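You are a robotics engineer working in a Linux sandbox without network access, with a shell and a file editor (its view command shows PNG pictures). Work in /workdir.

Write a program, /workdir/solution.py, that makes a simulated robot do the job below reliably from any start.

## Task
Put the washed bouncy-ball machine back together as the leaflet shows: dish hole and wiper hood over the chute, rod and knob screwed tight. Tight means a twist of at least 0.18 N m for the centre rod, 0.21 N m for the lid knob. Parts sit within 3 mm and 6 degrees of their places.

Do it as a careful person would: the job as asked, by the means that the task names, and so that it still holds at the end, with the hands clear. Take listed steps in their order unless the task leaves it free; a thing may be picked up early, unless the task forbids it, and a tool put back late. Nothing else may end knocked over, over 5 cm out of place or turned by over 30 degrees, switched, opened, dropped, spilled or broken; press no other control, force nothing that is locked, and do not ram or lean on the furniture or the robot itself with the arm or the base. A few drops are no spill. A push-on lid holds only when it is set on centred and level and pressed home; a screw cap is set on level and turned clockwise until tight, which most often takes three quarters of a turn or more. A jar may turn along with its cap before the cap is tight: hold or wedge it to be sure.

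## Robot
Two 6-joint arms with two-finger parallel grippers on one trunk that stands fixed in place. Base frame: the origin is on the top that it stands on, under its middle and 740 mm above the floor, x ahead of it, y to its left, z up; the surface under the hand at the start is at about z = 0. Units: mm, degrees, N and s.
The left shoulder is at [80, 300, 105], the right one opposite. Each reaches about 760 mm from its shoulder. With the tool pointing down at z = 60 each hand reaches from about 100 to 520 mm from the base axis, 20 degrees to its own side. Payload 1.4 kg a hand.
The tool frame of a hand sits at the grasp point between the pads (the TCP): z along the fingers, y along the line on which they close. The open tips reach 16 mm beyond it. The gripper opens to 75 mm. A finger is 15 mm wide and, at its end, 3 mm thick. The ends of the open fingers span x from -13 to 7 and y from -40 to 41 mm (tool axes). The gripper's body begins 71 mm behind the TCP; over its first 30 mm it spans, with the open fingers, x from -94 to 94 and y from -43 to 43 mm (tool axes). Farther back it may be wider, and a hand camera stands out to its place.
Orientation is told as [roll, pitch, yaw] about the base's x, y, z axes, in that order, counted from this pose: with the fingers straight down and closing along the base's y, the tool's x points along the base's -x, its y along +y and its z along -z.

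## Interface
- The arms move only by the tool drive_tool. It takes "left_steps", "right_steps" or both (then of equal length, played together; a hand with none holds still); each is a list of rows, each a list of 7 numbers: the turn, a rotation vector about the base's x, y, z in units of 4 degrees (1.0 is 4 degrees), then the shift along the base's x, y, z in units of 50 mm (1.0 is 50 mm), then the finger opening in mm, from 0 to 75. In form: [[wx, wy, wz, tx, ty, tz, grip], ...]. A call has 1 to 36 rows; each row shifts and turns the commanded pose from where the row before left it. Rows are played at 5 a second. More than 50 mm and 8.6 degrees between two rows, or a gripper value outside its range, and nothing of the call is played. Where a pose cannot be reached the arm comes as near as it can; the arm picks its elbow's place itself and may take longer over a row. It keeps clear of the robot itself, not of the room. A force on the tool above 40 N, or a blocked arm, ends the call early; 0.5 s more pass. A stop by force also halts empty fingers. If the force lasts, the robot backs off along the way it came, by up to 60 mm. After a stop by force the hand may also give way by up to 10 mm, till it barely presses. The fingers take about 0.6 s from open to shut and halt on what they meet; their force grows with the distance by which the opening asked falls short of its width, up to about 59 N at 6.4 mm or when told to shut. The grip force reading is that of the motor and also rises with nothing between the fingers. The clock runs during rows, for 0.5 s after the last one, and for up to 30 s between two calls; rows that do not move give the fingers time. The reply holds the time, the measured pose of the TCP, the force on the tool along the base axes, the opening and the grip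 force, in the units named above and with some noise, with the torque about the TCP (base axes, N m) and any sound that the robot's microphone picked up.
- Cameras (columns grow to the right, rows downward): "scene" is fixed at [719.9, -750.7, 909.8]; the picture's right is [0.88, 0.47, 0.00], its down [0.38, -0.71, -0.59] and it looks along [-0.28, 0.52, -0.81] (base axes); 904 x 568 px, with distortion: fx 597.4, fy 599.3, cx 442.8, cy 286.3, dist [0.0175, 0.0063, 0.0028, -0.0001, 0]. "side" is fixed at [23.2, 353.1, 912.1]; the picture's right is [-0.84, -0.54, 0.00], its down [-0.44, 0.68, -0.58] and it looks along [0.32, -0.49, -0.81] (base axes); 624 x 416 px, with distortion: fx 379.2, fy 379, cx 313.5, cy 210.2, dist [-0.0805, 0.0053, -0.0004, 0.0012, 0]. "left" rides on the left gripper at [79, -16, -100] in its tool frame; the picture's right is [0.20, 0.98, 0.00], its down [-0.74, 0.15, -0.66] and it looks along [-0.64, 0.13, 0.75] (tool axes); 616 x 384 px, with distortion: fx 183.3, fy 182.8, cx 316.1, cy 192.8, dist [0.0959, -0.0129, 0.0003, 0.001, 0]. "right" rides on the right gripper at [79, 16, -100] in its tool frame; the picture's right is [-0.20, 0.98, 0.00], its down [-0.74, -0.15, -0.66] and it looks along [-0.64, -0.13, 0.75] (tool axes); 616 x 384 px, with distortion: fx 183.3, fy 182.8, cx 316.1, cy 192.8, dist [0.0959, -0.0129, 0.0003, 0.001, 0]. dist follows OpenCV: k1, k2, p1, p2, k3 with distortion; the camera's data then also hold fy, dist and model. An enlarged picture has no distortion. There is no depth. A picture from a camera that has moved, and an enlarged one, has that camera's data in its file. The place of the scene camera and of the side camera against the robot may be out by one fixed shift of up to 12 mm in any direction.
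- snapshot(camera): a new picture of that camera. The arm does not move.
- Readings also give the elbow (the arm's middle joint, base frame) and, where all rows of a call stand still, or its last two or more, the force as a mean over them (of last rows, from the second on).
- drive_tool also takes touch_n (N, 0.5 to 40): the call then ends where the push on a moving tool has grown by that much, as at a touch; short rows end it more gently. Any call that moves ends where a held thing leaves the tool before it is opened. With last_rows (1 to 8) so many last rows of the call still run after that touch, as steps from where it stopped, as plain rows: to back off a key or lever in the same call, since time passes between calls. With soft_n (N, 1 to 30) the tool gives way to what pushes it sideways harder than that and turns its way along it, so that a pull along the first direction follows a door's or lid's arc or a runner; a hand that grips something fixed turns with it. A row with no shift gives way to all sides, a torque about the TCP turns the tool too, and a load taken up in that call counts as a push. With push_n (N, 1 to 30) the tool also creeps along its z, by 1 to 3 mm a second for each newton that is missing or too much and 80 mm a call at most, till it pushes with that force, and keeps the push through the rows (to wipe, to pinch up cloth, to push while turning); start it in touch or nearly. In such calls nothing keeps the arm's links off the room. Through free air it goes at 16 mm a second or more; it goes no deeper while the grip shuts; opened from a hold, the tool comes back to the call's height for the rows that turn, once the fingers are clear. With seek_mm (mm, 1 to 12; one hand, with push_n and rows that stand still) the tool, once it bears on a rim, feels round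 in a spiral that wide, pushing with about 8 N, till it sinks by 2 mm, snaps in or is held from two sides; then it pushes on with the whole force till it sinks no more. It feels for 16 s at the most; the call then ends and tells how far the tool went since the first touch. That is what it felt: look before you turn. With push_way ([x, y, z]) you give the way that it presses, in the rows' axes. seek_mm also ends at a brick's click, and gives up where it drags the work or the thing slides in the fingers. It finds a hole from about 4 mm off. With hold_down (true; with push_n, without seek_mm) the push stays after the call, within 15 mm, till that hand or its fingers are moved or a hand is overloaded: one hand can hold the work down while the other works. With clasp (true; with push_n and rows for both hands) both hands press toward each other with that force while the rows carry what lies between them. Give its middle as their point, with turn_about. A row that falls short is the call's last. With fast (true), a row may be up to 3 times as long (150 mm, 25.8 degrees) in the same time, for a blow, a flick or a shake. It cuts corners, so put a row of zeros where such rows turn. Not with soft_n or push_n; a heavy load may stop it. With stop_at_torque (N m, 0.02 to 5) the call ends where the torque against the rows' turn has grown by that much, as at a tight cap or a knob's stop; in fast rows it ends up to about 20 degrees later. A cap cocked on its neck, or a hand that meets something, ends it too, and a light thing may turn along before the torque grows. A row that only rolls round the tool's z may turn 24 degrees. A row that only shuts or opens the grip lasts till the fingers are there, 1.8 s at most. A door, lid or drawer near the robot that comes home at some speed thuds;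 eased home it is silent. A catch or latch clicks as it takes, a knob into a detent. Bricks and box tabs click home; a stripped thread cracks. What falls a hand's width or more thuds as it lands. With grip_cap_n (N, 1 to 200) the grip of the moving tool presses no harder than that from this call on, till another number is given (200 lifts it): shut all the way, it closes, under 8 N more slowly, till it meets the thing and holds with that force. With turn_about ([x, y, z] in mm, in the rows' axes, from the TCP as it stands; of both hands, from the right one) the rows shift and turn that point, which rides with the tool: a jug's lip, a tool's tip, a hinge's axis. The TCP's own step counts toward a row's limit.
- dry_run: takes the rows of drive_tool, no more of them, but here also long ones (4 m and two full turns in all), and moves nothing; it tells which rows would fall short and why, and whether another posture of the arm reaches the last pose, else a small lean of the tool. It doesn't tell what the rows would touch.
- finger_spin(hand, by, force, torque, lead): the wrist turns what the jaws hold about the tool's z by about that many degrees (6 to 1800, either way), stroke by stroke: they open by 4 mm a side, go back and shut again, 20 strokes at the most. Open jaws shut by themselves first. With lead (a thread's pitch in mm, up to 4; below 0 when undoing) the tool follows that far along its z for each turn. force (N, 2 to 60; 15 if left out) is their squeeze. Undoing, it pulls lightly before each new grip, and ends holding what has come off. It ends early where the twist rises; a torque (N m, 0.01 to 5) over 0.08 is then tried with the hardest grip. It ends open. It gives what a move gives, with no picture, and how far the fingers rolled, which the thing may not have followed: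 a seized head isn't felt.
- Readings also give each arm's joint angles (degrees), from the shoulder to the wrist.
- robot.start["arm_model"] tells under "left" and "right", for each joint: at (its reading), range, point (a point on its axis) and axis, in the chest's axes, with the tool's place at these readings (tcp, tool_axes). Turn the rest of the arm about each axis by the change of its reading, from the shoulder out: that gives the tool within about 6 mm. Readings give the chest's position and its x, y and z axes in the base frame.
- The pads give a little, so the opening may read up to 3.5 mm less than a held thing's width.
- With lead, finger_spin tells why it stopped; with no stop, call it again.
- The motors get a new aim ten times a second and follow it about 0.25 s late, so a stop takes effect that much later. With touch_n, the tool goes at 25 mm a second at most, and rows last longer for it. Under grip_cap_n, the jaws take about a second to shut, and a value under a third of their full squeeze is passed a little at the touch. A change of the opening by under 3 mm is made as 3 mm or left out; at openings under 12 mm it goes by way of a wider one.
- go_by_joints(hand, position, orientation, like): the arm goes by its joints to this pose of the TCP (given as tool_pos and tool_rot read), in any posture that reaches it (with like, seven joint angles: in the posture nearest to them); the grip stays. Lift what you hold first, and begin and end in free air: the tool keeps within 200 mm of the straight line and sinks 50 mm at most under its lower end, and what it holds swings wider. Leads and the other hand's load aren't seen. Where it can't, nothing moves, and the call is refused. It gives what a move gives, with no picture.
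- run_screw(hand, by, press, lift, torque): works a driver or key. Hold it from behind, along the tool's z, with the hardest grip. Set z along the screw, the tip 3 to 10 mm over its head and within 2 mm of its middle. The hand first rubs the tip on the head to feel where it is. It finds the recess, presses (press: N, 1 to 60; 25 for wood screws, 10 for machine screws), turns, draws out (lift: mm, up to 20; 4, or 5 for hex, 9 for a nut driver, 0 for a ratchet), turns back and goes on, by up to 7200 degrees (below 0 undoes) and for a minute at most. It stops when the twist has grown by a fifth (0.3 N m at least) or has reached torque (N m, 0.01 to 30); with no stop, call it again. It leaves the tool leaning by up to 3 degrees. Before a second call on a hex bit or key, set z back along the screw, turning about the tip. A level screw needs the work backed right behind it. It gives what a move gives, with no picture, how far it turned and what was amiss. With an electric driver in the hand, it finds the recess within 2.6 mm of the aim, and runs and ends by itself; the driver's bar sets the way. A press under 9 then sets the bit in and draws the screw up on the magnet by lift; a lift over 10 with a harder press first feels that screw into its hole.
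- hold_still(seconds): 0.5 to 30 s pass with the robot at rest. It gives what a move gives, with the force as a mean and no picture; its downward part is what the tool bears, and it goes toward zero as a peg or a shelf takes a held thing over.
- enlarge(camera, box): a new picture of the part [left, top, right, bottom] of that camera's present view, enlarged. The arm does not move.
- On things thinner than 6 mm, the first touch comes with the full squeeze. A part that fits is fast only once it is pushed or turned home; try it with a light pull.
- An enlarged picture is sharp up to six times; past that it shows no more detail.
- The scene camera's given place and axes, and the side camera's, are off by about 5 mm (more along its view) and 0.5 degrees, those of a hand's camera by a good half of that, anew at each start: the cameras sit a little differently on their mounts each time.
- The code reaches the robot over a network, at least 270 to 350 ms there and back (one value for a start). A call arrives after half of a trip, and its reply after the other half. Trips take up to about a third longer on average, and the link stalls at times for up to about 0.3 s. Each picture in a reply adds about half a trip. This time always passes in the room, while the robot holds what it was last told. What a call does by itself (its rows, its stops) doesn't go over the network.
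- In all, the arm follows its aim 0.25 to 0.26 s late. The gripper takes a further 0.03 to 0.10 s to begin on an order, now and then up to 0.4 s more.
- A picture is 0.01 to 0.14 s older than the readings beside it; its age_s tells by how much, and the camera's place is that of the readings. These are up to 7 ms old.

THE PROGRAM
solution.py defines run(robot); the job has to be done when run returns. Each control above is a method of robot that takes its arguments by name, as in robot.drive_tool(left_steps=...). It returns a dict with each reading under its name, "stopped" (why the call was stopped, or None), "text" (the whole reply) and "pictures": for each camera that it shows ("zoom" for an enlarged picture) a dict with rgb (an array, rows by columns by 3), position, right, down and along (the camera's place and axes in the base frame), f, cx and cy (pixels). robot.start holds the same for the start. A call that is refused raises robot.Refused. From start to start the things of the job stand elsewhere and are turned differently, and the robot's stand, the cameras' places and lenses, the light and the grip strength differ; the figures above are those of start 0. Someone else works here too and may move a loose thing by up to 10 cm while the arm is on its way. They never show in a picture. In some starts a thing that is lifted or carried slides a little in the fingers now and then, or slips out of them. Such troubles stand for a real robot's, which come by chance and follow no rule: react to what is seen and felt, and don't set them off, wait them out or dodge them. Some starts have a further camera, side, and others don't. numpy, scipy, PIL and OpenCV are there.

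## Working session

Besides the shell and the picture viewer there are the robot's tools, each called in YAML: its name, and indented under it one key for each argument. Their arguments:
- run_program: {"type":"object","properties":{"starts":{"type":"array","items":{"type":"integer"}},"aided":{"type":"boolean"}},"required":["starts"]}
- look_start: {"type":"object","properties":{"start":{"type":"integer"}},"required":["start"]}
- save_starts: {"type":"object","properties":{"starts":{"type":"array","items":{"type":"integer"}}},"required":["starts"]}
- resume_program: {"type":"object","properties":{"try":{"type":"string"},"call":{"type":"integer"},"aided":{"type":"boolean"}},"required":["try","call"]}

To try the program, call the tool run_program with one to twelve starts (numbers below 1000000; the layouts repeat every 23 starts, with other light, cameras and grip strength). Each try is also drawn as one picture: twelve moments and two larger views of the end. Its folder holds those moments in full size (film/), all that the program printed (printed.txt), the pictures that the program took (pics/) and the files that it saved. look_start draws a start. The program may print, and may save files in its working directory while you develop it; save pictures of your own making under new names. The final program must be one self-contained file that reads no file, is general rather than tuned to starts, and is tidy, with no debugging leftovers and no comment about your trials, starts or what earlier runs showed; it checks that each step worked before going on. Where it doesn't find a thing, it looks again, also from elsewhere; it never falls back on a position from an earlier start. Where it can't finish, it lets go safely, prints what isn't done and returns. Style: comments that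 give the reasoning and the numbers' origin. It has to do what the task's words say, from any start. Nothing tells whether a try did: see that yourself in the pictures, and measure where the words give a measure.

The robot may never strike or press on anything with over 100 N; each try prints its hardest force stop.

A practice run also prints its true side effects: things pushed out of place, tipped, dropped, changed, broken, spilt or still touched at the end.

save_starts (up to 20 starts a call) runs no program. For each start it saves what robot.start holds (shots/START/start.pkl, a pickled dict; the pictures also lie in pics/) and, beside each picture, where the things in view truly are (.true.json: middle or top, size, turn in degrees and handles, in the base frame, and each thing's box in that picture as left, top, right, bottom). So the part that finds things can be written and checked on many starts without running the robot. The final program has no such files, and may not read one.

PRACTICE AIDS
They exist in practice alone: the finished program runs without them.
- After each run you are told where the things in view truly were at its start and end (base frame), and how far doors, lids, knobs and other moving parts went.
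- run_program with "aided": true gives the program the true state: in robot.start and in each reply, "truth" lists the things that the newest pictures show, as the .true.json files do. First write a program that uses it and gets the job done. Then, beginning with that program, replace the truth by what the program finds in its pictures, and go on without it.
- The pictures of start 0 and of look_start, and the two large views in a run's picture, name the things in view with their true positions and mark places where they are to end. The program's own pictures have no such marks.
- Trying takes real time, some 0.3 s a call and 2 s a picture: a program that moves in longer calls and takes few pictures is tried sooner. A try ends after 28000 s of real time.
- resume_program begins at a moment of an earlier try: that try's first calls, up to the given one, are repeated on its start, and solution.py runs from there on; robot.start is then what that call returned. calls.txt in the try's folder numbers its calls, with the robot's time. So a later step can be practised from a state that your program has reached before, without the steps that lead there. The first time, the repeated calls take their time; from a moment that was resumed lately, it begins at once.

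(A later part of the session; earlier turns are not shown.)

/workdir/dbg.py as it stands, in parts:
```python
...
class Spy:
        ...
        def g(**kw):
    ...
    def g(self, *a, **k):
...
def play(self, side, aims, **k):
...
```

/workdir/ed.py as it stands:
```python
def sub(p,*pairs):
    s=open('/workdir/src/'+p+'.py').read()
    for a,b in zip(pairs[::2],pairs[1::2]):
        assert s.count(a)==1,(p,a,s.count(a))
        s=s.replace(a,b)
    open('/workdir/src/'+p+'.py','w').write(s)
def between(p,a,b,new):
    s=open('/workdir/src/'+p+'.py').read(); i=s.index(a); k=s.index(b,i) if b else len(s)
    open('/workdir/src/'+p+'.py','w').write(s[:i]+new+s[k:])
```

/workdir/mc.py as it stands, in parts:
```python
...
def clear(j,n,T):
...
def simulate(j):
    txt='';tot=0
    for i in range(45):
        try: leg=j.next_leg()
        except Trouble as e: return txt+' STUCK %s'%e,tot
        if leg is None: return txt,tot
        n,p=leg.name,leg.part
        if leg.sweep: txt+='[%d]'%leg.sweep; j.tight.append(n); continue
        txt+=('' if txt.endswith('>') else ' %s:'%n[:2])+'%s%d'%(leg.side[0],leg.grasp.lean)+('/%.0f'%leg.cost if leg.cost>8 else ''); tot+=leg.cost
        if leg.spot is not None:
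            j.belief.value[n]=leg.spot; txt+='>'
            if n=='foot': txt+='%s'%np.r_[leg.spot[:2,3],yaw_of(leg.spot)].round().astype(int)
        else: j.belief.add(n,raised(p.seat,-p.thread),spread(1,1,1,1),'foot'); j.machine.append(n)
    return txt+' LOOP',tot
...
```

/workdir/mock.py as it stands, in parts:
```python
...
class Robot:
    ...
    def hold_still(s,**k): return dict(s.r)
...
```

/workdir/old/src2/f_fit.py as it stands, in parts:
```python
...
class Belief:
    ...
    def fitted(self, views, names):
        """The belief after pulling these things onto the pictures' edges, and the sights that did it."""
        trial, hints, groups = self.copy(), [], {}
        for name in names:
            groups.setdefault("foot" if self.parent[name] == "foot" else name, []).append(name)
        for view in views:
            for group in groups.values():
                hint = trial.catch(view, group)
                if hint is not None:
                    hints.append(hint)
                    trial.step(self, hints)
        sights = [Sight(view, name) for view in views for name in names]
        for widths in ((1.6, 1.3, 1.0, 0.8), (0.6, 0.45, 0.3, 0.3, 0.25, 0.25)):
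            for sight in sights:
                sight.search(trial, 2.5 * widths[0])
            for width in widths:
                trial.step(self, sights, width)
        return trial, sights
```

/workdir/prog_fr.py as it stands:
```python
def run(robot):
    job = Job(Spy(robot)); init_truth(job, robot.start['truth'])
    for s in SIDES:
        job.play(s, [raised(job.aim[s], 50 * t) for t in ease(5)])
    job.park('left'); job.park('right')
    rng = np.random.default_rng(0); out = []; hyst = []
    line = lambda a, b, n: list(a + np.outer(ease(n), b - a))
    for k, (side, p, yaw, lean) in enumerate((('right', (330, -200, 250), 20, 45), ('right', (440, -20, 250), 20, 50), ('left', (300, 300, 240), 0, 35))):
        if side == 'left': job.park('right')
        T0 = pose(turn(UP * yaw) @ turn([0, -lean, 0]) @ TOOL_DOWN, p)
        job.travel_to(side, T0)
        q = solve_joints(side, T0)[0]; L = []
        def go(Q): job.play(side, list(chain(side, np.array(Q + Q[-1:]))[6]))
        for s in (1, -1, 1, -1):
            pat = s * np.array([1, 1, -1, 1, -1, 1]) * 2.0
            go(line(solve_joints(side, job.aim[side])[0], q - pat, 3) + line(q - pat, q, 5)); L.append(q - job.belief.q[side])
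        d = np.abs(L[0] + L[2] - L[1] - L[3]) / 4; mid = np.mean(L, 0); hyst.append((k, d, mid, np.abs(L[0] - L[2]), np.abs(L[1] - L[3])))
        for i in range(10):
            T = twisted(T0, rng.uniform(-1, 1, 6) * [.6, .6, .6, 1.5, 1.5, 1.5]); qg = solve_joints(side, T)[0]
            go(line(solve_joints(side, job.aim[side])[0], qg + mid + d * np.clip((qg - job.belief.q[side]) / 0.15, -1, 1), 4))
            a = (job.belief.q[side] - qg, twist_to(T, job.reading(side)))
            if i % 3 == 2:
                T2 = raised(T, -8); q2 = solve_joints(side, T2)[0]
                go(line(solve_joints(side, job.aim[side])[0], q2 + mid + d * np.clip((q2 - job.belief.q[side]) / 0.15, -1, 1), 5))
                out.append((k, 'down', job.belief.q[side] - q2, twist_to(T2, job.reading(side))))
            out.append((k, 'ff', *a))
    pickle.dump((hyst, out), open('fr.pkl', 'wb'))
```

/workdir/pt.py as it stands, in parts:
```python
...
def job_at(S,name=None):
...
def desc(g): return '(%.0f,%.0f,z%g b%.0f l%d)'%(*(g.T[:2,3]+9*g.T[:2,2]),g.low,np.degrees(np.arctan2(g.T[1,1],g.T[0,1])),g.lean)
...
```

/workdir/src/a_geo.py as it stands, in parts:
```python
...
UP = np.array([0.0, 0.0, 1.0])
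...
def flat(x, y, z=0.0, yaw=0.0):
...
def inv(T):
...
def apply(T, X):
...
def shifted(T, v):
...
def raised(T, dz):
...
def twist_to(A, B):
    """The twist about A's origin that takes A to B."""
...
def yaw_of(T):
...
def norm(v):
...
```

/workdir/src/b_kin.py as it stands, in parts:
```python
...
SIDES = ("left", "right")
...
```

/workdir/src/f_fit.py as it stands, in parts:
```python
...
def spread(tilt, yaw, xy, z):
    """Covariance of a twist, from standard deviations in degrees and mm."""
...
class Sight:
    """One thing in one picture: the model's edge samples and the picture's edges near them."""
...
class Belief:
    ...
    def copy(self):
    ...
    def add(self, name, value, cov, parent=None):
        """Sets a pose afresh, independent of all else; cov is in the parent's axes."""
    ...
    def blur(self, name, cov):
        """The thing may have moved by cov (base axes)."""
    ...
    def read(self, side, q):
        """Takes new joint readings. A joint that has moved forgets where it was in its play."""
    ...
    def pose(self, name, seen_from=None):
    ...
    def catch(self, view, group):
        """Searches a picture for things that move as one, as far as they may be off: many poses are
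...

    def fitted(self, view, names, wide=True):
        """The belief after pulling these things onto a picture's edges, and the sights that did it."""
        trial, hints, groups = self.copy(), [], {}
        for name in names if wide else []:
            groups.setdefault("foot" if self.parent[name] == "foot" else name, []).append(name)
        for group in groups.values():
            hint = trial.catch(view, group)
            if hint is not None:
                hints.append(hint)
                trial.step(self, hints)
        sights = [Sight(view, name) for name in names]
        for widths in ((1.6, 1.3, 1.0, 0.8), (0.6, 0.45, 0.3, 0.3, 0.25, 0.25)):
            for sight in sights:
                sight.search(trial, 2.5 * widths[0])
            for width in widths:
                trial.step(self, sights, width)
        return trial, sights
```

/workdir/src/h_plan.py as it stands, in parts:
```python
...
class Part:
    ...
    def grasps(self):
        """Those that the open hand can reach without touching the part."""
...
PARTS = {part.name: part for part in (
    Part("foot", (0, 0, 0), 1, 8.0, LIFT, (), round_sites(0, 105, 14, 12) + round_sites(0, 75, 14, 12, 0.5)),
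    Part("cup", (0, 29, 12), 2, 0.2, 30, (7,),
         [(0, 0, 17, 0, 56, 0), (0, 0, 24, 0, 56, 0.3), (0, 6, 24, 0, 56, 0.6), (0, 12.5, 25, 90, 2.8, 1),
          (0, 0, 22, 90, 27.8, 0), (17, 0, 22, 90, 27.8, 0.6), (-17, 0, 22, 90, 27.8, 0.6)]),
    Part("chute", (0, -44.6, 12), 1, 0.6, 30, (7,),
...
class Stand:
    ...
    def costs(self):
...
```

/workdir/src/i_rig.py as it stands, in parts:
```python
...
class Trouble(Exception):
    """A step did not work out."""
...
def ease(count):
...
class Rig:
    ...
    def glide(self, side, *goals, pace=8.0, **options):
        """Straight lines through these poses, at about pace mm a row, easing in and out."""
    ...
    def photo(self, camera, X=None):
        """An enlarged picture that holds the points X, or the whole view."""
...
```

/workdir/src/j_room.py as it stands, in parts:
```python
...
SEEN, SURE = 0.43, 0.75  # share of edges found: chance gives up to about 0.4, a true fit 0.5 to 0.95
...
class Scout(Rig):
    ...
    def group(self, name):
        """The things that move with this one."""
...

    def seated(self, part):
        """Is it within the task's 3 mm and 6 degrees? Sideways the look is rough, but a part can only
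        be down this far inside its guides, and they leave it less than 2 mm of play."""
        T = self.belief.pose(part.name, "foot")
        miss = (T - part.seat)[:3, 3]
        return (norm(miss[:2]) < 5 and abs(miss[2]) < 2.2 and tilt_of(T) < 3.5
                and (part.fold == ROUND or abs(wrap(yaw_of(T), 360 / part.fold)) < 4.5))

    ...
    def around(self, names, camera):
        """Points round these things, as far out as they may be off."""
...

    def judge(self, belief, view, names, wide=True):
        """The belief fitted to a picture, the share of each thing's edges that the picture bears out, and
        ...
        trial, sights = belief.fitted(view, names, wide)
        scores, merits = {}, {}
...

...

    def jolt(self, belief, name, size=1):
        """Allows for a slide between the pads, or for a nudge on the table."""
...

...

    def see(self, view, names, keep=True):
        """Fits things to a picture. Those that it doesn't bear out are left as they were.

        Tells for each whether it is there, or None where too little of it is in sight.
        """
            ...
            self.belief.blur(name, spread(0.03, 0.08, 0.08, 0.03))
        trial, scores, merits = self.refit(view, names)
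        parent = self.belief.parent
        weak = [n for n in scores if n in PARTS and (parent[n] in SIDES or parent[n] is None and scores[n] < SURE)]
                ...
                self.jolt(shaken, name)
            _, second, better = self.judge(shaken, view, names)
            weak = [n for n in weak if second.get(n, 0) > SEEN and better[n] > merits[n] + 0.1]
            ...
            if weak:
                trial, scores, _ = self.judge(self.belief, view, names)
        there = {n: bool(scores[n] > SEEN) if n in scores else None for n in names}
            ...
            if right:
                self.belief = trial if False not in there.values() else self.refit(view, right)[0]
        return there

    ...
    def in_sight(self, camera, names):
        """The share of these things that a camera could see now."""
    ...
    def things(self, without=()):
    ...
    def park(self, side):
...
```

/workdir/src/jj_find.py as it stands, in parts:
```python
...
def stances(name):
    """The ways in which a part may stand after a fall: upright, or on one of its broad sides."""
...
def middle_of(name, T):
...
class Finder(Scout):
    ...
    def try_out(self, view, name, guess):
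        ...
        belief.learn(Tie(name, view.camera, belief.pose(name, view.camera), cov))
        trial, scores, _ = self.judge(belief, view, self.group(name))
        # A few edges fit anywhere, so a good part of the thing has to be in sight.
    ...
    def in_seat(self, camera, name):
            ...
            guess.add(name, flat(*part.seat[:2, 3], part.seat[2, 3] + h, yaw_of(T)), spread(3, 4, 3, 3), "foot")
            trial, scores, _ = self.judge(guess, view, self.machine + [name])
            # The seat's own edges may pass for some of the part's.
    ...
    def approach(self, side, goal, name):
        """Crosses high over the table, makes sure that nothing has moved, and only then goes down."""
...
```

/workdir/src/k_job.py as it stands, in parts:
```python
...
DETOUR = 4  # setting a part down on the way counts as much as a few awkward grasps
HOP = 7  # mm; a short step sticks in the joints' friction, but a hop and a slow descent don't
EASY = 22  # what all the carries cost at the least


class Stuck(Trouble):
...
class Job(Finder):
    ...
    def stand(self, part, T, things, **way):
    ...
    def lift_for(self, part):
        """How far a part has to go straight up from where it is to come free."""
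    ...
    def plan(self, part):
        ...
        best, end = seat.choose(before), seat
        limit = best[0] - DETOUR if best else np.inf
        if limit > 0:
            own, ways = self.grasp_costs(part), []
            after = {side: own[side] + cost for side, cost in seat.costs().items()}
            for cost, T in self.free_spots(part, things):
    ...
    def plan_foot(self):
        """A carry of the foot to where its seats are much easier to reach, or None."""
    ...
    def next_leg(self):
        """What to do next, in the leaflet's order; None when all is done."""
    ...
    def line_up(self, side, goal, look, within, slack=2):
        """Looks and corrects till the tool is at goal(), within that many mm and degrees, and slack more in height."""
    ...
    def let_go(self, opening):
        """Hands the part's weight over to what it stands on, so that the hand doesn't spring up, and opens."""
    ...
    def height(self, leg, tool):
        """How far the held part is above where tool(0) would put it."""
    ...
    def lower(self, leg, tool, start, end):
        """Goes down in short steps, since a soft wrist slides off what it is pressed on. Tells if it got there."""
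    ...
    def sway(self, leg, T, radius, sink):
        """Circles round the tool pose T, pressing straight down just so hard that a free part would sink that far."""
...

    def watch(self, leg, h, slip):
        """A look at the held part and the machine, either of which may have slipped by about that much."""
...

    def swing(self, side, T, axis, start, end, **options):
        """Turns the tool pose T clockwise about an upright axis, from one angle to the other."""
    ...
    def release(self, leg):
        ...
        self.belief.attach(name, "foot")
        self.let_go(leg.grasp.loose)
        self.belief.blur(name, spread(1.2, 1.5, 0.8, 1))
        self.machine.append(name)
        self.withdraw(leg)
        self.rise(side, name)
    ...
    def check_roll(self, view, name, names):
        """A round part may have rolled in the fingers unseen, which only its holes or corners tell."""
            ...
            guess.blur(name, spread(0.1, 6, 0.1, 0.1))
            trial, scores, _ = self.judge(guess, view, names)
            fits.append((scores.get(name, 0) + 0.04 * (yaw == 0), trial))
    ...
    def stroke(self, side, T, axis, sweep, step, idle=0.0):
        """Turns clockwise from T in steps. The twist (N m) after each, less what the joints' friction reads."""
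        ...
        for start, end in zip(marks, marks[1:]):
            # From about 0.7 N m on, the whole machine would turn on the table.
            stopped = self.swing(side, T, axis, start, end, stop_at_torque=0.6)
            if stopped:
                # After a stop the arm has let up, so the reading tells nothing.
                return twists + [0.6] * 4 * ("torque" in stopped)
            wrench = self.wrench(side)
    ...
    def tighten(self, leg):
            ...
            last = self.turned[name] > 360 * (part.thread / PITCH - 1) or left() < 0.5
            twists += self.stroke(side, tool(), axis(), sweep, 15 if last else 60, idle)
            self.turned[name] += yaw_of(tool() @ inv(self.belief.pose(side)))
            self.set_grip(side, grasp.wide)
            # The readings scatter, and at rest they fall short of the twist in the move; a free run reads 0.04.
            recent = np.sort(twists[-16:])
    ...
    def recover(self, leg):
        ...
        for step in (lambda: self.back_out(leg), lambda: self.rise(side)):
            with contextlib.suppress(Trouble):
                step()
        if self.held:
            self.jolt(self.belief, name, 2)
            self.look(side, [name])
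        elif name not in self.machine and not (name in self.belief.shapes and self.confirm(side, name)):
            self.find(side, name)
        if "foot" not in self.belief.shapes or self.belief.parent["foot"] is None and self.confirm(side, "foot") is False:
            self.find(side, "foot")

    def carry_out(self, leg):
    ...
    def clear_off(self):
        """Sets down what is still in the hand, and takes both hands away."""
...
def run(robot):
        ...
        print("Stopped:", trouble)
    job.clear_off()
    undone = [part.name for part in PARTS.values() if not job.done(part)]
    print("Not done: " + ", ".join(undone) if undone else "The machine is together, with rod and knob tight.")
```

```bash
cd /workdir; cat > /tmp/t.py <<'EOF'
exec(open('ed.py').read())
sub('f_fit',
'''    def fitted(self, view, names, wide=True):
        """The belief after pulling these things onto a picture's edges, and the sights that did it."""''',
'''    def fitted(self, views, names, wide=True):
        """The belief after pulling these things onto the pictures' edges, and the sights that did it."""''',
'''        for group in groups.values():
            hint = trial.catch(view, group)''',
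'''        for view, group in itertools.product(views, groups.values()):
            hint = trial.catch(view, group)''',
'''        sights = [Sight(view, name) for name in names]''',
'''        sights = [Sight(view, name) for view in views for name in names]''')
between('j_room','    def judge(','    def jolt(','''    def judge(self, belief, views, names, wide=True):
        """The belief fitted to pictures, the share of each thing's edges that the best of them bears out, and
        a merit for choosing between two fits, in which a bold outline counts for more than a faint seam."""
        trial, sights = belief.fitted(views, names, wide)
        scores, merits = {}, {}
        for view, name in itertools.product(views, names):
            # The machine is judged as a whole, since most of its parts show little.
            mine = [s for s in sights if s.view is view and s.thing in (self.group(name) if name == "foot" else [name])]
            count = sum(len(s.pts) for s in mine)
            if count > 25:
                # Glass shows only some of its edges, by chance as well as in a true fit.
                score = sum(len(s.pts) * s.match for s in mine) / count * (1.4 if belief.shapes[name].clear else 1)
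                scores[name] = max(scores.get(name, 0), score)
                merits[name] = merits.get(name, 0) + score + sum(len(s.pts) * s.bold for s in mine) / count
        return trial, scores, merits

    def refit(self, views, names):
        """The wide search may be drawn to a shadow, so after a poor fit things are also fitted from where they
        are. The first of several pictures leads the search, so they are also tried the other way round."""
        best, several = self.judge(self.belief, views, names), len(views) > 1
        if several or min(best[1].values(), default=1) <= SURE:
            for order, wide in [(views, False)] + several * [(views[::-1], True)]:
                other = self.judge(self.belief, order, names, wide)
                if sum(other[2].get(n, 0) - merit for n, merit in best[2].items()) > 0.05:
                    best = other
        return best

''')
sub('j_room',
'''    def see(self, view, names, keep=True):
        """Fits things to a picture. Those that it doesn't bear out are left as they were.
''','''    def see(self, view, names, keep=True, more=()):
        """Fits things to a picture, or to more at once. Those that aren't borne out are left as they were.
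''',
'''        trial, scores, merits = self.refit(view, names)
''','''        views = [*more, view]
        trial, scores, merits = self.refit(views, names)
''',
'self.judge(shaken, view, names)','self.judge(shaken, views, names)',
'''                trial, scores, _ = self.judge(self.belief, view, names)''','''                trial, scores, _ = self.refit(views, names) if more else self.judge(self.belief, views, names)''',
'self.refit(view, right)[0]','self.refit(views, right)[0]')
sub('jj_find','self.judge(belief, view, self.group(name))','self.judge(belief, [view], self.group(name))',
'self.judge(guess, view, self.machine + [name])','self.judge(guess, [view], self.machine + [name])')
sub('k_job','self.judge(guess, view, names)','self.judge(guess, [view], names)',
'''        limit = best[0] - DETOUR if best else np.inf
''','''        limit = best[0] - DETOUR if best else np.inf
        if best and self.held:  # a grasp that keeps failing makes it worth while to set the part down and take it anew
            limit += 2 * self.shunned.get((part.name, *best[1:]), 0)
''')
between('k_job','    def watch(','    def swing(','''    def watch(self, leg, slip, thorough=False):
        """A look at the held part and the machine, either of which may have slipped by about that much.
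        From the hand one may hide the other, so the fixed cameras join in on demand or after a surprise."""
        name, names = leg.name, [leg.name] + self.machine
        self.belief.blur(name, spread(slip, slip, 0.7 * slip, 0.7 * slip))
        self.belief.blur("foot", spread(0.05, slip, slip, 0.05))
        seat = self.belief.pose("foot") @ leg.part.seat
        X = np.vstack([self.around([name], leg.side), apply(seat, leg.part.shape.corners),
                       *(seat[:3, 3] + d for d in np.vstack([np.eye(3), -np.eye(3)]) * 45)])
        view, before = self.photo(leg.side, X), self.belief.copy()
        there = {} if thorough else self.see(view, names)
        change = twist_to(before.pose(name, "foot"), self.belief.pose(name, "foot"))
        if not there.get(name) or not there["foot"] or norm(change) > 3:
            self.belief = before
            fixed = [camera for camera in self.lenses if camera not in SIDES and self.in_sight(camera, [name]) > 0.25]
            there = self.see(view, names, more=[self.photo(camera, self.around(names, camera)) for camera in fixed])
        if there["foot"] is False or there[name] is False:
            raise Trouble("lost sight of the " + (name if there["foot"] else "machine"))
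        if slip >= 1 and name in ("dish", "wheel"):
            self.check_roll(view, name, [name])

    def insert(self, leg):
        part, name, side = leg.part, leg.name, leg.side
        aside, thorough = np.zeros(3), (name, side, leg.g) in self.shunned
        seat = lambda h: self.belief.pose("foot") @ shifted(part.seat, aside + UP * h) @ leg.put
        tool = lambda h: seat(h) @ inv(self.belief.value[name])
        self.approach(side, lambda: tool(part.over), "foot")
        self.watch(leg, 1.0, thorough=True)
        self.glide(side, tool(part.over))
        # The look may be a millimetre out each time, so further attempts aim a little to each side.
        for aside[:2] in (0, 0), (0, 0), (1.3, 0), (0, 1.3), (-1.3, 0), (0, -1.3):
            h = part.gates[0] + 5
            self.glide(side, tool(h + HOP), tool(h), pace=6)
            self.line_up(side, lambda: tool(h), lambda: self.watch(leg, 0.3, thorough), 0.7)
            for goal in [gate + 5 for gate in part.gates[1:]] + [-3]:
                while not self.lower(leg, tool, h, goal) and self.height(leg, tool) > 2:
                    h = self.height(leg, tool)
                    self.sway(leg, tool(h), 4.5, 7)
                    if self.height(leg, tool) > h - 2:
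                        break
                    h = self.height(leg, tool)
                h = self.height(leg, tool)
                if h > goal + 6:
                    break
                if goal < 0:
                    self.sway(leg, tool(max(h, 0)), 1.5, 14)
                self.watch(leg, 0.6, thorough)
            if not self.seated(part):
                thorough = True
                self.watch(leg, 0.6, thorough)
            # Deep in its guides a part only sticks because it is held askew, and pulling would lift them too.
            if self.seated(part) or 2 < self.height(leg, tool) < part.gates[-1] - 15:
                return
            self.glide(side, raised(self.belief.pose(side), 6), tool(part.gates[0] + 14), pace=5, free=False)
            self.watch(leg, 1.5, thorough)
        raise Trouble("the %s doesn't go in" % name)

''')
sub('k_job','''        self.let_go(leg.grasp.loose)
        self.belief.blur(name, spread(1.2, 1.5, 0.8, 1))''','''        self.let_go(leg.grasp.loose)
        if not self.seated(part):  # one that stuck in its guides has now slid home
            self.belief.value[name] = part.seat @ leg.put
        self.belief.blur(name, spread(1.2, 1.5, 0.8, 1))''')
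EOF
python3 - < /tmp/t.py; grep -n "mech" runs/029_start156/log.txt | grep -n "LEG" ; awk '/== LEG #215/,/TROUBLE/' runs/029_start156/log.txt | cut -c1-230 | head -90
```

```text
7:264:== LEG #215 mechanism left g 35 lean 44 low 39 w 12.1 cost 1.8 seat 0s
50:390:== LEG #323 mechanism left g 35 lean 44 low 39 w 12.1 cost 3.9 seat 0s
== LEG #215 mechanism left g 35 lean 44 low 39 w 12.1 cost 1.8 seat 0s
  #216 t554 driv r n18  [181.0, -471.8, 398.6] F [-1.0, -0.7, -1.5] M [-0.04, 0.02, 0.09] w 13.3  
>> pick #216 mechanism
>> approach #216 left  mechanism
  #217 t561 driv l n28  [168.8, 52.1, 89.8] F [0.5, 0.6, 1.5] M [-0.01, 0.0, -0.02] w 30.2  
 see #218 left 0.4s mech 0.69/434  
>> misjudged #218 left mechanism lead 0.000 -> 0.305 False
 see #219 left 0.7s  
  #220 t569 driv l n14  [234.7, -92.6, 92.7] F [-0.1, 1.8, -0.6] M [0.02, 0.0, -0.01] w 30.2  
 see #221 left 0.4s mech 0.69/458  
  #222 t573 driv l n11  [234.1, -93.5, 97.1] F [0.5, 0.4, 0.0] M [0.05, 0.0, 0.02] w 30.2  
 see #223 left 0.3s mech 0.71/459  
  #224 t577 driv l n11  [233.6, -94.1, 60.1] F [0.5, -1.0, 1.3] M [0.03, 0.0, 0.01] w 30.2  
 see #225 left 0.3s mech 0.70/307  
  #226 t581 driv l n10  [234.2, -93.2, 58.0] F [-0.8, 0.0, 0.7] M [-0.01, 0.0, 0.02] w 30.2  
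 see #227 left 0.3s mech 0.71/299  
  #228 t584 driv l n3  [234.5, -93.0, 57.7] F [-0.3, 0.6, 1.8] M [-0.01, -0.02, 0.05] w 11.9  
  #229 t587 driv l n12  [235.4, -91.2, 88.6] F [-0.3, -0.6, -3.2] M [0.01, -0.01, -0.01] w 11.9  
 see #230 left 0.3s mech 0.65/290  
>> insert #230 mechanism
>> approach #230 left  foot
  #231 t591 driv l n12  [235.7, -90.3, 253.4] F [-0.8, 2.0, -4.4] M [-0.02, 0.0, 0.02] w 11.9  
  #232 t597 driv l n24  [208.7, -93.7, 256.9] F [-0.6, -0.7, -1.6] M [0.03, -0.01, 0.04] w 11.9  
 see #233 left 0.3s foot 0.68/271 ; cup 0.78/51; chut 0.83/173; body 0.83/416 
 see #234 left 0.7s  
  #235 t602 driv l n11  [254.5, -205.9, 196.8] F [1.1, -1.4, -0.3] M [0.05, -0.04, 0.03] w 11.9  
 see #236 left 0.7s mech 0.74/293 ; foot 0.74/114; cup 0.89/80; chut 0.88/96; body 0.86/324 
  #237 t606 driv l n4  [255.0, -207.5, 197.9] F [-0.9, 2.2, -3.8] M [-0.02, 0.03, 0.02] w 11.9  
  #238 t608 driv l n10  [255.3, -210.5, 176.8] F [1.8, -3.6, -0.4] M [0.02, 0.02, 0.02] w 11.9  
 see #239 left 0.6s mech 0.71/287 ; foot 0.71/114; cup 0.89/56; chut 0.91/118; body 0.81/333 
  #240 t613 driv l n11  [254.0, -209.3, 176.5] F [1.8, -3.9, 0.3] M [0.06, 0.0, 0.01] w 11.9  
 see #241 left 0.7s mech 0.70/288 ; foot 0.73/116; cup 0.88/52; chut 0.92/118; body 0.81/319 
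  #242 t617 driv l n11  [253.1, -208.4, 179.6] F [1.3, -2.6, -0.6] M [0.03, 0.0, 0.01] w 11.9  
 see #243 left 0.6s mech 0.72/288 ; foot 0.72/117; cup 0.89/60; chut 0.92/118; body 0.80/319 
  #244 t620 driv l n3  [253.2, -211.1, 176.1] F [0.1, -0.9, -0.9] M [-0.02, 0.02, -0.03] w 11.9  
  #245 t622 driv l n3  [253.1, -211.0, 175.8] F [1.8, -2.4, -0.8] M [-0.01, 0.03, -0.03] w 11.9  
>> sway #245 mechanism   
  #246 t628 driv l n28  [251.1, -207.5, 171.7] F [-0.7, 1.7, -2.9] M [-0.05, 0.0, -0.03] w 11.9  
  #247 t630 driv l n3  [252.3, -209.5, 165.6] F [0.2, -2.7, -1.3] M [0.05, 0.01, 0.02] w 11.9  
  #248 t631 driv l n3  [252.3, -209.5, 162.4] F [1.0, -2.7, 0.5] M [0.08, 0.01, 0.01] w 11.9  
  #249 t633 driv l n3  [251.8, -209.5, 155.1] F [2.3, -3.9, -1.0] M [0.04, 0.01, 0.02] w 11.9  
  #250 t634 driv l n3  [252.1, -209.0, 151.8] F [1.4, -3.3, -1.1] M [0.04, 0.01, 0.02] w 11.9  
  #251 t636 driv l n3  [251.7, -209.1, 147.3] F [2.2, -2.6, -0.2] M [0.09, -0.01, 0.0] w 11.9  
  #252 t637 driv l n3  [252.1, -209.0, 143.8] F [1.4, -2.7, -1.3] M [0.09, -0.01, 0.05] w 11.9  
  #253 t639 driv l n3  [251.1, -209.1, 140.9] F [2.9, -4.6, 1.9] M [0.07, 0.05, 0.03] w 11.9  
  #254 t640 driv l n3  [251.5, -208.9, 138.2] F [1.3, -2.4, -0.8] M [0.11, 0.03, 0.04] w 11.9  
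  #255 t642 driv l n3  [250.7, -208.9, 135.4] F [1.2, -2.2, 0.8] M [0.09, 0.0, 0.04] w 11.9  
  #256 t644 driv l n3  [251.1, -208.8, 133.0] F [1.1, -1.8, 0.0] M [0.09, 0.02, 0.02] w 11.9  
>> sway #256 mechanism   
  #257 t650 driv l n28  [250.6, -209.6, 132.5] F [2.9, -2.9, -1.4] M [-0.11, 0.03, 0.01] w 11.9  
  #258 t655 driv l n18  [252.8, -208.7, 191.1] F [-1.7, 1.5, -3.3] M [0.0, -0.01, 0.04] w 11.9  
 see #259 left 1.1s mech 0.72/290 ; foot 0.74/116; cup 0.89/78; chut 0.90/105; body 0.81/304 
  #260 t659 driv l n10  [252.3, -209.6, 175.8] F [2.0, -3.6, 0.2] M [0.05, 0.07, 0.01] w 11.9  
 see #261 left 1.0s mech 0.73/293 ; foot 0.71/119; cup 0.89/58; chut 0.92/128; body 0.80/305 
  #262 t664 driv l n11  [253.8, -209.6, 177.6] F [4.5, -9.1, 3.4] M [0.1, 0.06, -0.04] w 11.9  
 see #263 left 0.9s mech 0.72/291 ; foot 0.72/119; cup 0.89/62; chut 0.91/122; body 0.79/308 
  #264 t667 driv l n3  [255.2, -210.3, 176.8] F [0.5, -3.0, -0.4] M [0.04, 0.01, 0.03] w 11.9  
  #265 t669 driv l n3  [256.1, -211.7, 176.4] F [4.4, -8.8, 4.5] M [0.1, 0.03, 0.0] w 11.9  
>> sway #265 mechanism   
  #266 t675 driv l n28  [255.9, -207.3, 176.4] F [0.1, 0.9, -1.8] M [0.0, 0.02, 0.04] w 11.9  
  #267 t678 driv l n10  [256.7, -208.9, 193.5] F [-2.4, 2.9, -3.7] M [-0.03, -0.02, 0.01] w 11.9  
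 see #268 left 0.9s mech 0.71/290 ; foot 0.74/115; cup 0.90/84; chut 0.87/104; body 0.84/329 
  #269 t683 driv l n10  [256.8, -210.6, 177.2] F [2.9, -3.2, 0.1] M [0.03, 0.01, -0.04] w 11.9  
 see #270 left 0.9s mech 0.73/287 ; foot 0.74/117; cup 0.90/64; chut 0.91/122; body 0.80/336 
  #271 t687 driv l n11  [255.4, -211.3, 180.4] F [2.3, -2.4, -1.2] M [0.03, 0.02, -0.05] w 11.9  
 see #272 left 0.9s mech 0.72/287 ; foot 0.76/112; cup 0.90/68; chut 0.89/118; body 0.79/334 
  #273 t692 driv l n10  [252.9, -210.6, 177.1] F [2.0, -3.2, -0.3] M [0.01, 0.02, -0.01] w 11.9  
 see #274 left 1.0s mech 0.71/292 ; foot 0.73/119; cup 0.89/60; chut 0.92/121; body 0.82/314 
  #275 t695 driv l n3  [253.1, -211.8, 176.8] F [2.6, -3.4, -0.4] M [0.04, 0.05, 0.01] w 11.9  
  #276 t696 driv l n3  [253.2, -212.2, 176.3] F [1.8, -3.5, 1.1] M [0.05, 0.04, -0.06] w 11.9  
>> sway #276 mechanism   
  #277 t703 driv l n28  [251.8, -209.5, 174.7] F [-0.3, 1.7, -2.9] M [0.03, -0.01, 0.01] w 11.9  
  #278 t706 driv l n10  [251.6, -210.3, 191.4] F [-0.9, 1.8, -2.6] M [0.02, 0.03, 0.04] w 11.9  
 see #279 left 1.1s mech 0.72/286 ; foot 0.76/118; cup 0.90/82; chut 0.90/105; body 0.84/303 
  #280 t711 driv l n10  [253.3, -211.1, 177.4] F [1.3, -3.7, -0.7] M [0.08, 0.04, 0.03] w 11.9  
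 see #281 left 1.0s mech 0.73/295 ; foot 0.70/118; cup 0.90/64; chut 0.90/121; body 0.79/298 
  #282 t715 driv l n11  [255.2, -209.2, 177.2] F [1.3, -1.5, -1.5] M [0.06, -0.01, 0.0] w 11.9  
 see #283 left 1.0s mech 0.70/291 ; foot 0.70/119; cup 0.90/59; chut 0.92/123; body 0.81/315 
  #284 t719 driv l n3  [257.0, -210.8, 176.4] F [1.3, -3.1, 0.2] M [0.05, 0.0, 0.04] w 11.9  
  #285 t720 driv l n3  [256.9, -211.2, 175.8] F [-1.5, 0.2, -3.6] M [-0.04, -0.02, 0.01] w 11.9  
>> sway #285 mechanism   
  #286 t727 driv l n28  [255.4, -206.1, 176.6] F [-1.5, 3.2, -3.3] M [-0.04, -0.02, -0.02] w 11.9  
  #287 t730 driv l n10  [256.7, -208.6, 194.1] F [-1.4, 3.7, -3.6] M [0.0, -0.05, 0.03] w 11.9  
 see #288 left 1.0s mech 0.72/296 ; foot 0.71/114; cup 0.90/85; chut 0.89/100; body 0.83/327 
  #289 t734 driv l n10  [255.6, -207.2, 177.2] F [1.5, -3.3, -1.0] M [0.04, 0.04, 0.02] w 11.9  
 see #290 left 0.9s mech 0.71/288 ; foot 0.74/117; cup 0.89/56; chut 0.92/123; body 0.79/316 
  #291 t739 driv l n11  [255.1, -208.6, 178.9] F [2.2, -4.2, 1.0] M [0.04, 0.0, 0.0] w 11.9  
 see #292 left 1.1s mech 0.70/287 ; foot 0.73/115; cup 0.89/61; chut 0.91/120; body 0.81/334 
  #293 t744 driv l n10  [253.4, -208.1, 180.1] F [1.7, -2.9, -1.4] M [0.07, 0.02, -0.04] w 11.9  
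 see #294 left 1.0s mech 0.69/286 ; foot 0.73/115; cup 0.90/60; chut 0.92/118; body 0.83/319 
```

```bash
cd /workdir; cat > /tmp/t.py <<'EOF'
exec(open('ed.py').read())
sub('k_job','''            # Deep in its guides a part only sticks because it is held askew, and pulling would lift them too.
            if self.seated(part) or 2 < self.height(leg, tool) < part.gates[-1] - 15:
''','''            # Deep in a long guide a part only sticks because it is held askew, and pulling would lift the guide too.
            if self.seated(part, short=max(part.gates[-1] - 17, 0)):
''',
'''            twists += self.stroke(side, tool(), axis(), sweep, 15 if last else 60, idle)
            self.turned[name] += yaw_of(tool() @ inv(self.belief.pose(side)))
''','''            twists += self.stroke(side, tool(), axis(), sweep, 15 if last else 60, idle)
            # A stroke that the twist has stopped counts as whole, or a tight screw would be tried for ever.
            self.turned[name] += sweep if last and STALL in twists[-1:] else yaw_of(tool() @ inv(self.belief.pose(side)))
''',
'''            # From about 0.7 N m on, the whole machine would turn on the table.
            stopped = self.swing(side, T, axis, start, end, stop_at_torque=0.6)''',
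'''            stopped = self.swing(side, T, axis, start, end, stop_at_torque=STALL)''',
'''twists + [0.6] * 4 *''','''twists + [STALL] * 4 *''',
'''EASY = 22  # what all the carries cost at the least
''','''EASY = 22  # what all the carries cost at the least
STALL = 0.6  # N m at which a stroke is stopped; from about 0.7 on, the whole machine would turn on the table
''')
sub('j_room','''    def seated(self, part):
        """Is it within the task's 3 mm and 6 degrees? Sideways the look is rough, but a part can only
        be down this far inside its guides, and they leave it less than 2 mm of play."""''',
'''    def seated(self, part, short=0):
        """Is it within the task's 3 mm and 6 degrees, or that many mm short of it? Sideways the look is rough,
        but a part can only be down this far inside its guides, and they leave it less than 2 mm of play."""''',
'abs(miss[2]) < 2.2 and','-2.2 < miss[2] < 2.2 + short and')
EOF
python3 - < /tmp/t.py; python3 turns.py 029 2>&1 | cut -c1-200 | head -30; cat turns.py | head -20
```

```text
Traceback (most recent call last):
  File "/workdir/turns.py", line 13, in <module>
    a,b=total('rod',r,g),total('rod',g,9999)
        ~~~~~^^^^^^^^^^^
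  File "/workdir/turns.py", line 11, in total
    y=np.array([t[name]['yaw'] for n,t in S if a<=n<=b]); return -((np.diff(y)+300)%360-300).sum()
                ~^^^^^^
KeyError: 'rod'
import sys,re,pickle,glob,numpy as np
for d in sorted(glob.glob('runs/%s_*'%sys.argv[1])):
    L=open(d+'/log.txt').read().split('\n'); line=d[-7:]
    marks={}
    for l in L:
        m=re.match(r'>> (release|tighten|pick) #(\d+) (rod|knob|globe)',l)
        if m: marks[m[1],m[3]]=int(m[2])
    if ('tighten','knob') not in marks: continue
    S=[(int(f[-8:-4]),pickle.load(open(f,'rb'))[3]) for f in sorted(glob.glob(d+'/v/*.pkl')) if int(f[-8:-4])>=marks['release','rod']]
    def total(name,a,b):
        y=np.array([t[name]['yaw'] for n,t in S if a<=n<=b]); return -((np.diff(y)+300)%360-300).sum()
    r=marks['release','rod']; g=marks['pick','globe']; k=marks['release','knob']
    a,b=total('rod',r,g),total('rod',g,9999)
    print(line,'rod %d + %d = %d'%(a,b,a+b),'knob %d (on rod %d)'%(total('knob',k,9999),total('knob',k,9999)-total('rod',k,9999)),'z0',[t['rod']['foot_top_z'][0] for n,t in S if n>=r][0],'end',S[-1][1]['rod']['foot_top_z'],S[-1][1]['knob']['foot_top_z'],'wiper',(S[-1][1]['wiper']['yaw']-S[-1][1]['foot']['yaw']+180)%360-180)
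```

```bash
cd /workdir; cat > /tmp/t.py <<'EOF'
exec(open('ed.py').read())
sub('k_job','''            with contextlib.suppress(Trouble):
                self.park(side)


def run''','''            with contextlib.suppress(Trouble):
                self.park(side)

    def settle(self):
        """Tightening drags the wiper hard against the end of its play; the strain takes a minute or two to ease."""
        for _ in range(4 if self.tight else 0):
            self.robot.hold_still(seconds=30)


def run''','''    job.clear_off()
    undone''','''    job.clear_off()
    job.settle()
    undone''')
EOF
python3 - < /tmp/t.py; cat pt.py | head -30
cat > mcfall.py <<'EOF'
# planner-only Monte Carlo of fallen parts: env P (parts), K (range of seeds), R (scatter mm)
os_=__import__('os'); S_=os_.environ.pop('S',None)
exec(open('mc.py').read())
def fallen(name,k,R=150):
    rng=np.random.default_rng([k,list(PARTS).index(name)]); S=int(rng.integers(23)); j=job_at(S)
    leg=j.plan_foot()
    if leg: j.belief.value['foot']=leg.spot
    j.rehearsed=j.belief.pose('foot'); j.doubted=set(PARTS)
    for p in list(PARTS.values())[1:]:
        if p.name==name: break
        j.belief.add(p.name,raised(p.seat,-p.thread),spread(1,1,1,1),'foot'); j.machine.append(p.name)
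        if p.tight: j.tight.append(p.name)
    a,b=j.belief.pose(name)[:3,3],j.belief.pose('foot')[:3,3]
    st=stances(name); st=st[1:] if len(st)>1 else st
    for _ in range(500):
        t,an,r=rng.uniform(),rng.uniform(0,6.283),R*rng.uniform(); X=a+t*(b-a)+[r*np.cos(an),r*np.sin(an),0]
        i=int(rng.integers(len(st))); T=flat(X[0],X[1],0,rng.uniform(0,360))@st[i]
        if clear(j,name,T): break
    j.belief.value[name]=T
    return j,S,i,T
def sim1(j,name):
    txt=''
    for i in range(10):
        try: leg=j.next_leg()
        except Trouble as e: return False,txt+' STUCK %s'%str(e)[:30]
        n,p=leg.name,leg.part
        txt+=' %s:%s%d/%.0f'%(n[:2],leg.side[0],leg.grasp.lean,leg.cost)
        if leg.spot is not None: j.belief.value[n]=leg.spot
        else: return True,txt
    return False,txt+' LOOP'
if os.environ.get('P'):
  for name in os.environ['P'].split(','):
    oks=[]
    for k in eval(os.environ.get('K','range(10)')):
        j,S,i,T=fallen(name,k,float(os.environ.get('R',150))); t=time.process_time()
        ok,txt=sim1(j,name); oks.append(ok)
        if not ok or os.environ.get('V'): print(' ',name[:4],k,'S%d st%d'%(S,i),middle_of(name,T)[:2].round().astype(int),'z-axis',T[:3,2].round(1),txt,'%.0fs'%(time.process_time()-t),flush=True)
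    print(name,sum(oks),'/',len(oks),flush=True)
EOF
(P=knob,wiper,cup,rod K='range(14)' timeout 560 python3 - < mcfall.py > /tmp/f1.txt 2>&1 &) ; P=mechanism,chute,body,globe K='range(14)' timeout 560 python3 - < mcfall.py > /tmp/f2.txt 2>&1; cat /tmp/f1.txt /tmp/f2.txt
```

```text
import dev,pickle,json,glob,time,os
exec(dev.load(*'abcdefghijklmnop')); exec(open('truthinit.py').read())
np.set_printoptions(precision=1,suppress=True,linewidth=200)
class R: pass
def job_at(S,name=None):
    r=R(); r.start=pickle.load(open(f'shots/{S}/start.pkl','rb'))
    tr={t['name']:t for f in glob.glob(f'shots/{S}/pics/*.true.json') for t in json.load(open(f))['things']}
    j=Job(r); init_truth(j,tr.values())
    for n,p in list(PARTS.items())[1:]:
        if n==name or name is None: break
        j.belief.add(n,p.seat,spread(1,1,1,1),'foot'); j.machine.append(n)
    return j
def desc(g): return '(%.0f,%.0f,z%g b%.0f l%d)'%(*(g.T[:2,3]+9*g.T[:2,2]),g.low,np.degrees(np.arctan2(g.T[1,1],g.T[0,1])),g.lean)
def why(j,st,side,g,k):
    sp=st.space(side,getattr(st.part.grasps[g],st.opening)); q=st.q[side][g,k]; full=sp.things; out={}
    sp.things={}; out['self/table']=sp.gap(q).min()
    for n in full:
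        sp.things={n:full[n]}; d=sp.gap(q).min()
        if d<out['self/table']: out[n]=d
    sp.things=full
    return {n:round(d) for n,d in out.items() if d<=2}
def show(S,name,which='both'):
    j=job_at(S,name); p=PARTS[name]; th=j.things([name]); print('==',S,name,j.belief.pose(name)[:2,3],round(yaw_of(j.belief.pose(name))),'foot',j.belief.pose('foot')[:2,3],round(yaw_of(j.belief.pose('foot'))),'spots',len(j.free_spots(p,th)))
    for lab,st in (('here',j.stand(p,j.belief.pose(name),th)),('seat',j.seat_stand(p,j.belief.pose('foot'),th))):
        if which not in('both',lab): continue
        ok=[(round(c,1),s[0]+desc(p.grasps[g])) for s,cs in st.costs().items() for g,c in enumerate(cs) if np.isfinite(c)]
        print(lab,len(ok),*[o[1] for o in sorted(ok)[:9]])
        if not ok:
            bad=[(s[0]+desc(p.grasps[g]),why(j,st,s,g,k)) for s in SIDES for g,k in zip(*np.nonzero(np.isfinite(st.bound[s])))]
            for b in sorted(bad,key=lambda b:-min(b[1].values()))[:5]: print('    ',*b)
  knob 6 S22 st0 [494 229] z-axis [ 0.9 -0.5  0. ]  STUCK no grasp can stand the knob up 4s
  knob 7 S22 st0 [407 250] z-axis [-0.8 -0.6  0. ]  STUCK no grasp can stand the knob up 4s
knob 12 / 14
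  wipe 0 S18 st1 [ 377 -355] z-axis [-0.8  0.6 -0.1]  STUCK no grasp can stand the wiper u 9s
  mech 1 S13 st0 [248 281] z-axis [-0.1  1.   0. ]  STUCK no grasp can stand the mechani 18s
  mech 3 S0 st2 [371  -5] z-axis [-0.6  0.6 -0.5]  STUCK no grasp can stand the mechani 28s
  mech 4 S8 st0 [517  83] z-axis [ 1. -0.  0.]  STUCK no grasp can stand the mechani 21s
  mech 6 S5 st0 [ 334 -237] z-axis [0.1 1.  0. ]  STUCK no grasp can stand the mechani 23s
  mech 7 S12 st0 [82 62] z-axis [-0.8 -0.6  0. ]  STUCK no grasp can stand the mechani 22s
  mech 9 S22 st2 [513  66] z-axis [-0.2  0.8 -0.5]  STUCK no grasp can stand the mechani 20s
  mech 11 S13 st0 [265 326] z-axis [-0.8  0.6  0. ]  STUCK no grasp can stand the mechani 11s
  mech 12 S5 st0 [ 503 -127] z-axis [-0.3  1.   0. ]  STUCK no grasp can stand the mechani 12s
mechanism 6 / 14
  chut 0 S22 st0 [448 268] z-axis [-0.1  1.   0. ]  ch:l76/6 ch:l60/6 ch:l60/6 ch:l60/6 ch:l60/6 ch:l60/6 ch:l60/6 ch:l60/6 ch:l60/6 ch:l60/6 LOOP 34s
```

```bash
cd /workdir; pkill -f "python3 -$"; cat > /tmp/t.py <<'EOF'
exec(open('mcfall.py').read())
def dbg(name,k):
    j,S,i,T=fallen(name,k); p=PARTS[name]; th=j.things([name])
    st=j.stand(p,T,th,lift=j.lift_for(p))
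    print('==',name,k,'S',S,'st',i,middle_of(name,T)[:2],T[:3,2])
    ok=[(round(c,1),s[0]+desc(p.grasps[g])) for s,cs in st.costs().items() for g,c in enumerate(cs) if np.isfinite(c)]
    print(' here',len(ok),*[o[1]+'/%.1f'%o[0] for o in sorted(ok)[:9]])
    if len(ok)<2:
        bad=[(s[0]+desc(p.grasps[g]),why(j,st,s,g,k)) for s in SIDES for g,k in zip(*np.nonzero(np.isfinite(st.bound[s])))]
        for b in sorted(bad,key=lambda b:-min(b[1].values(),default=9))[:6]: print('    ',*b)
for k in (1,3,4,6,7,9,11,12): dbg('mechanism',k)
for k in (6,7): dbg('knob',k)
dbg('wiper',0); dbg('chute',0)
print([desc(g) for g in PARTS['mechanism'].grasps if g.width>30])
EOF
timeout 500 python3 - < /tmp/t.py
```

```text
== mechanism 1 S 13 st 0 [248.5 281.3] [-0.1  1.   0. ]
 here 0
     l(0,1,z24 b0 l-84) {}
     l(0,1,z24 b180 l52) {}
     l(0,1,z24 b180 l60) {}
     l(0,1,z24 b180 l68) {}
     l(0,1,z24 b180 l76) {}
     l(0,1,z24 b180 l84) {}
== mechanism 3 S 0 st 2 [370.9  -5.1] [-0.6  0.6 -0.5]
 here 1 l(0,1,z24 b180 l-84)/0.0
     l(0,1,z24 b180 l-84) {}
== mechanism 4 S 8 st 0 [516.6  83.1] [ 1. -0.  0.]
 here 0
== mechanism 6 S 5 st 0 [ 334.  -236.7] [0.1 1.  0. ]
 here 0
     r(0,1,z24 b0 l-84) {}
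     r(0,1,z24 b180 l60) {}
     r(0,1,z24 b180 l68) {}
     r(0,1,z24 b180 l76) {}
     r(0,1,z24 b180 l84) {}
     l(0,1,z24 b0 l-30) {'self/table': -15}
== mechanism 7 S 12 st 0 [81.8 62.5] [-0.8 -0.6  0. ]
 here 0
     r(0,1,z24 b0 l-84) {'self/table': -22, 'mast': -45}
     l(0,1,z24 b180 l84) {'self/table': -75}
     r(0,1,z24 b0 l-30) {'self/table': -75}
     r(0,1,z24 b0 l-10) {'self/table': -73, 'mast': -76}
     l(0,1,z24 b180 l68) {'self/table': -77}
     l(0,1,z24 b180 l60) {'self/table': -78}
== mechanism 9 S 22 st 2 [513.4  66. ] [-0.2  0.8 -0.5]
 here 1 l(0,1,z24 b180 l-84)/0.0
     l(0,1,z24 b180 l-84) {}
     l(0,1,z24 b180 l-30) {'self/table': -90}
== mechanism 11 S 13 st 0 [265.3 326.1] [-0.8  0.6  0. ]
 here 0
     l(0,1,z24 b0 l-84) {}
     l(0,1,z24 b180 l52) {}
     l(0,1,z24 b180 l60) {}
     l(0,1,z24 b180 l68) {}
     l(0,1,z24 b180 l76) {}
     l(0,1,z24 b180 l44) {'self/table': -10}
== mechanism 12 S 5 st 0 [ 502.6 -127. ] [-0.3  1.   0. ]
 here 0
     l(0,1,z24 b0 l-30) {'self/table': -15}
     l(0,1,z45.5 b90 l-30) {'self/table': -27}
     l(0,1,z45.5 b90 l-20) {'self/table': -27}
     l(0,1,z45.5 b90 l-10) {'self/table': -27}
     l(0,1,z45.5 b90 l0) {'self/table': -27}
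     l(0,1,z45.5 b90 l10) {'self/table': -27}
== knob 6 S 22 st 0 [494.1 229.1] [ 0.9 -0.5  0. ]
 here 0
     r(0,0,z7 b0 l-84) {'self/table': -9}
     r(0,0,z7 b0 l-84) {'self/table': -12}
     r(0,0,z7 b0 l84) {'self/table': -12}
     r(0,0,z7 b0 l-84) {'self/table': -16}
     r(0,0,z7 b0 l84) {'self/table': -18}
     r(0,0,z7 b0 l76) {'self/table': -21}
== knob 7 S 22 st 0 [407.  250.1] [-0.8 -0.6  0. ]
 here 0
     l(0,0,z7 b0 l-84) {}
     l(0,0,z7 b0 l-84) {'self/table': 2}
     l(0,0,z7 b0 l-84) {'self/table': 2}
     l(0,0,z7 b0 l-84) {'self/table': -4}
     l(0,0,z7 b0 l76) {'self/table': -4}
     l(0,0,z7 b0 l60) {'self/table': -5}
== wiper 0 S 18 st 1 [ 376.8 -354.5] [-0.8  0.6 -0.1]
 here 0
     r(0,-32,z4 b0 l-84) {'self/table': -20}
     l(0,0,z15.5 b90 l-30) {'self/table': -32}
     r(0,0,z15.5 b90 l-30) {'self/table': -40}
     l(0,-32,z4 b0 l20) {'self/table': -54}
     l(0,-32,z4 b0 l28) {'self/table': -54}
     l(0,-32,z4 b0 l36) {'self/table': -55}
== chute 0 S 22 st 0 [447.8 267.8] [-0.1  1.   0. ]
 here 4 l(0,0,z6 b-90 l-84)/0.0 l(0,0,z6 b90 l76)/0.0 l(0,0,z6 b90 l84)/0.0 l(0,0,z6 b90 l68)/1.3
['(0,1,z24 b0 l-84)', '(0,1,z24 b0 l-30)', '(0,1,z24 b0 l-20)', '(0,1,z24 b0 l-10)', '(0,1,z24 b0 l0)', '(0,1,z24 b0 l10)', '(0,1,z24 b0 l20)', '(0,1,z24 b0 l28)', '(0,1,z24 b0 l36)', '(0,1,z24 b0 l44)', '(0,1,z24 b0 l52)', '(0,1,z24 b0 l60)', '(0,1,z24 b0 l68)', '(0,1,z24 b0 l76)', '(0,1,z24 b0 l84)', '(0,1,z24 b180 l-84)', '(0,1,z24 b180 l-30)', '(0,1,z24 b180 l-20)', '(0,1,z24 b180 l-10)', '(0,1,z24 b180 l0)', '(0,1,z24 b180 l10)', '(0,1,z24 b180 l20)', '(0,1,z24 b180 l28)', '(0,1,z24 b180 l36)', '(0,1,z24 b180 l44)', '(0,1,z24 b180 l52)', '(0,1,z24 b180 l60)', '(0,1,z24 b180 l68)', '(0,1,z24 b180 l76)', '(0,1,z24 b180 l84)']
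```

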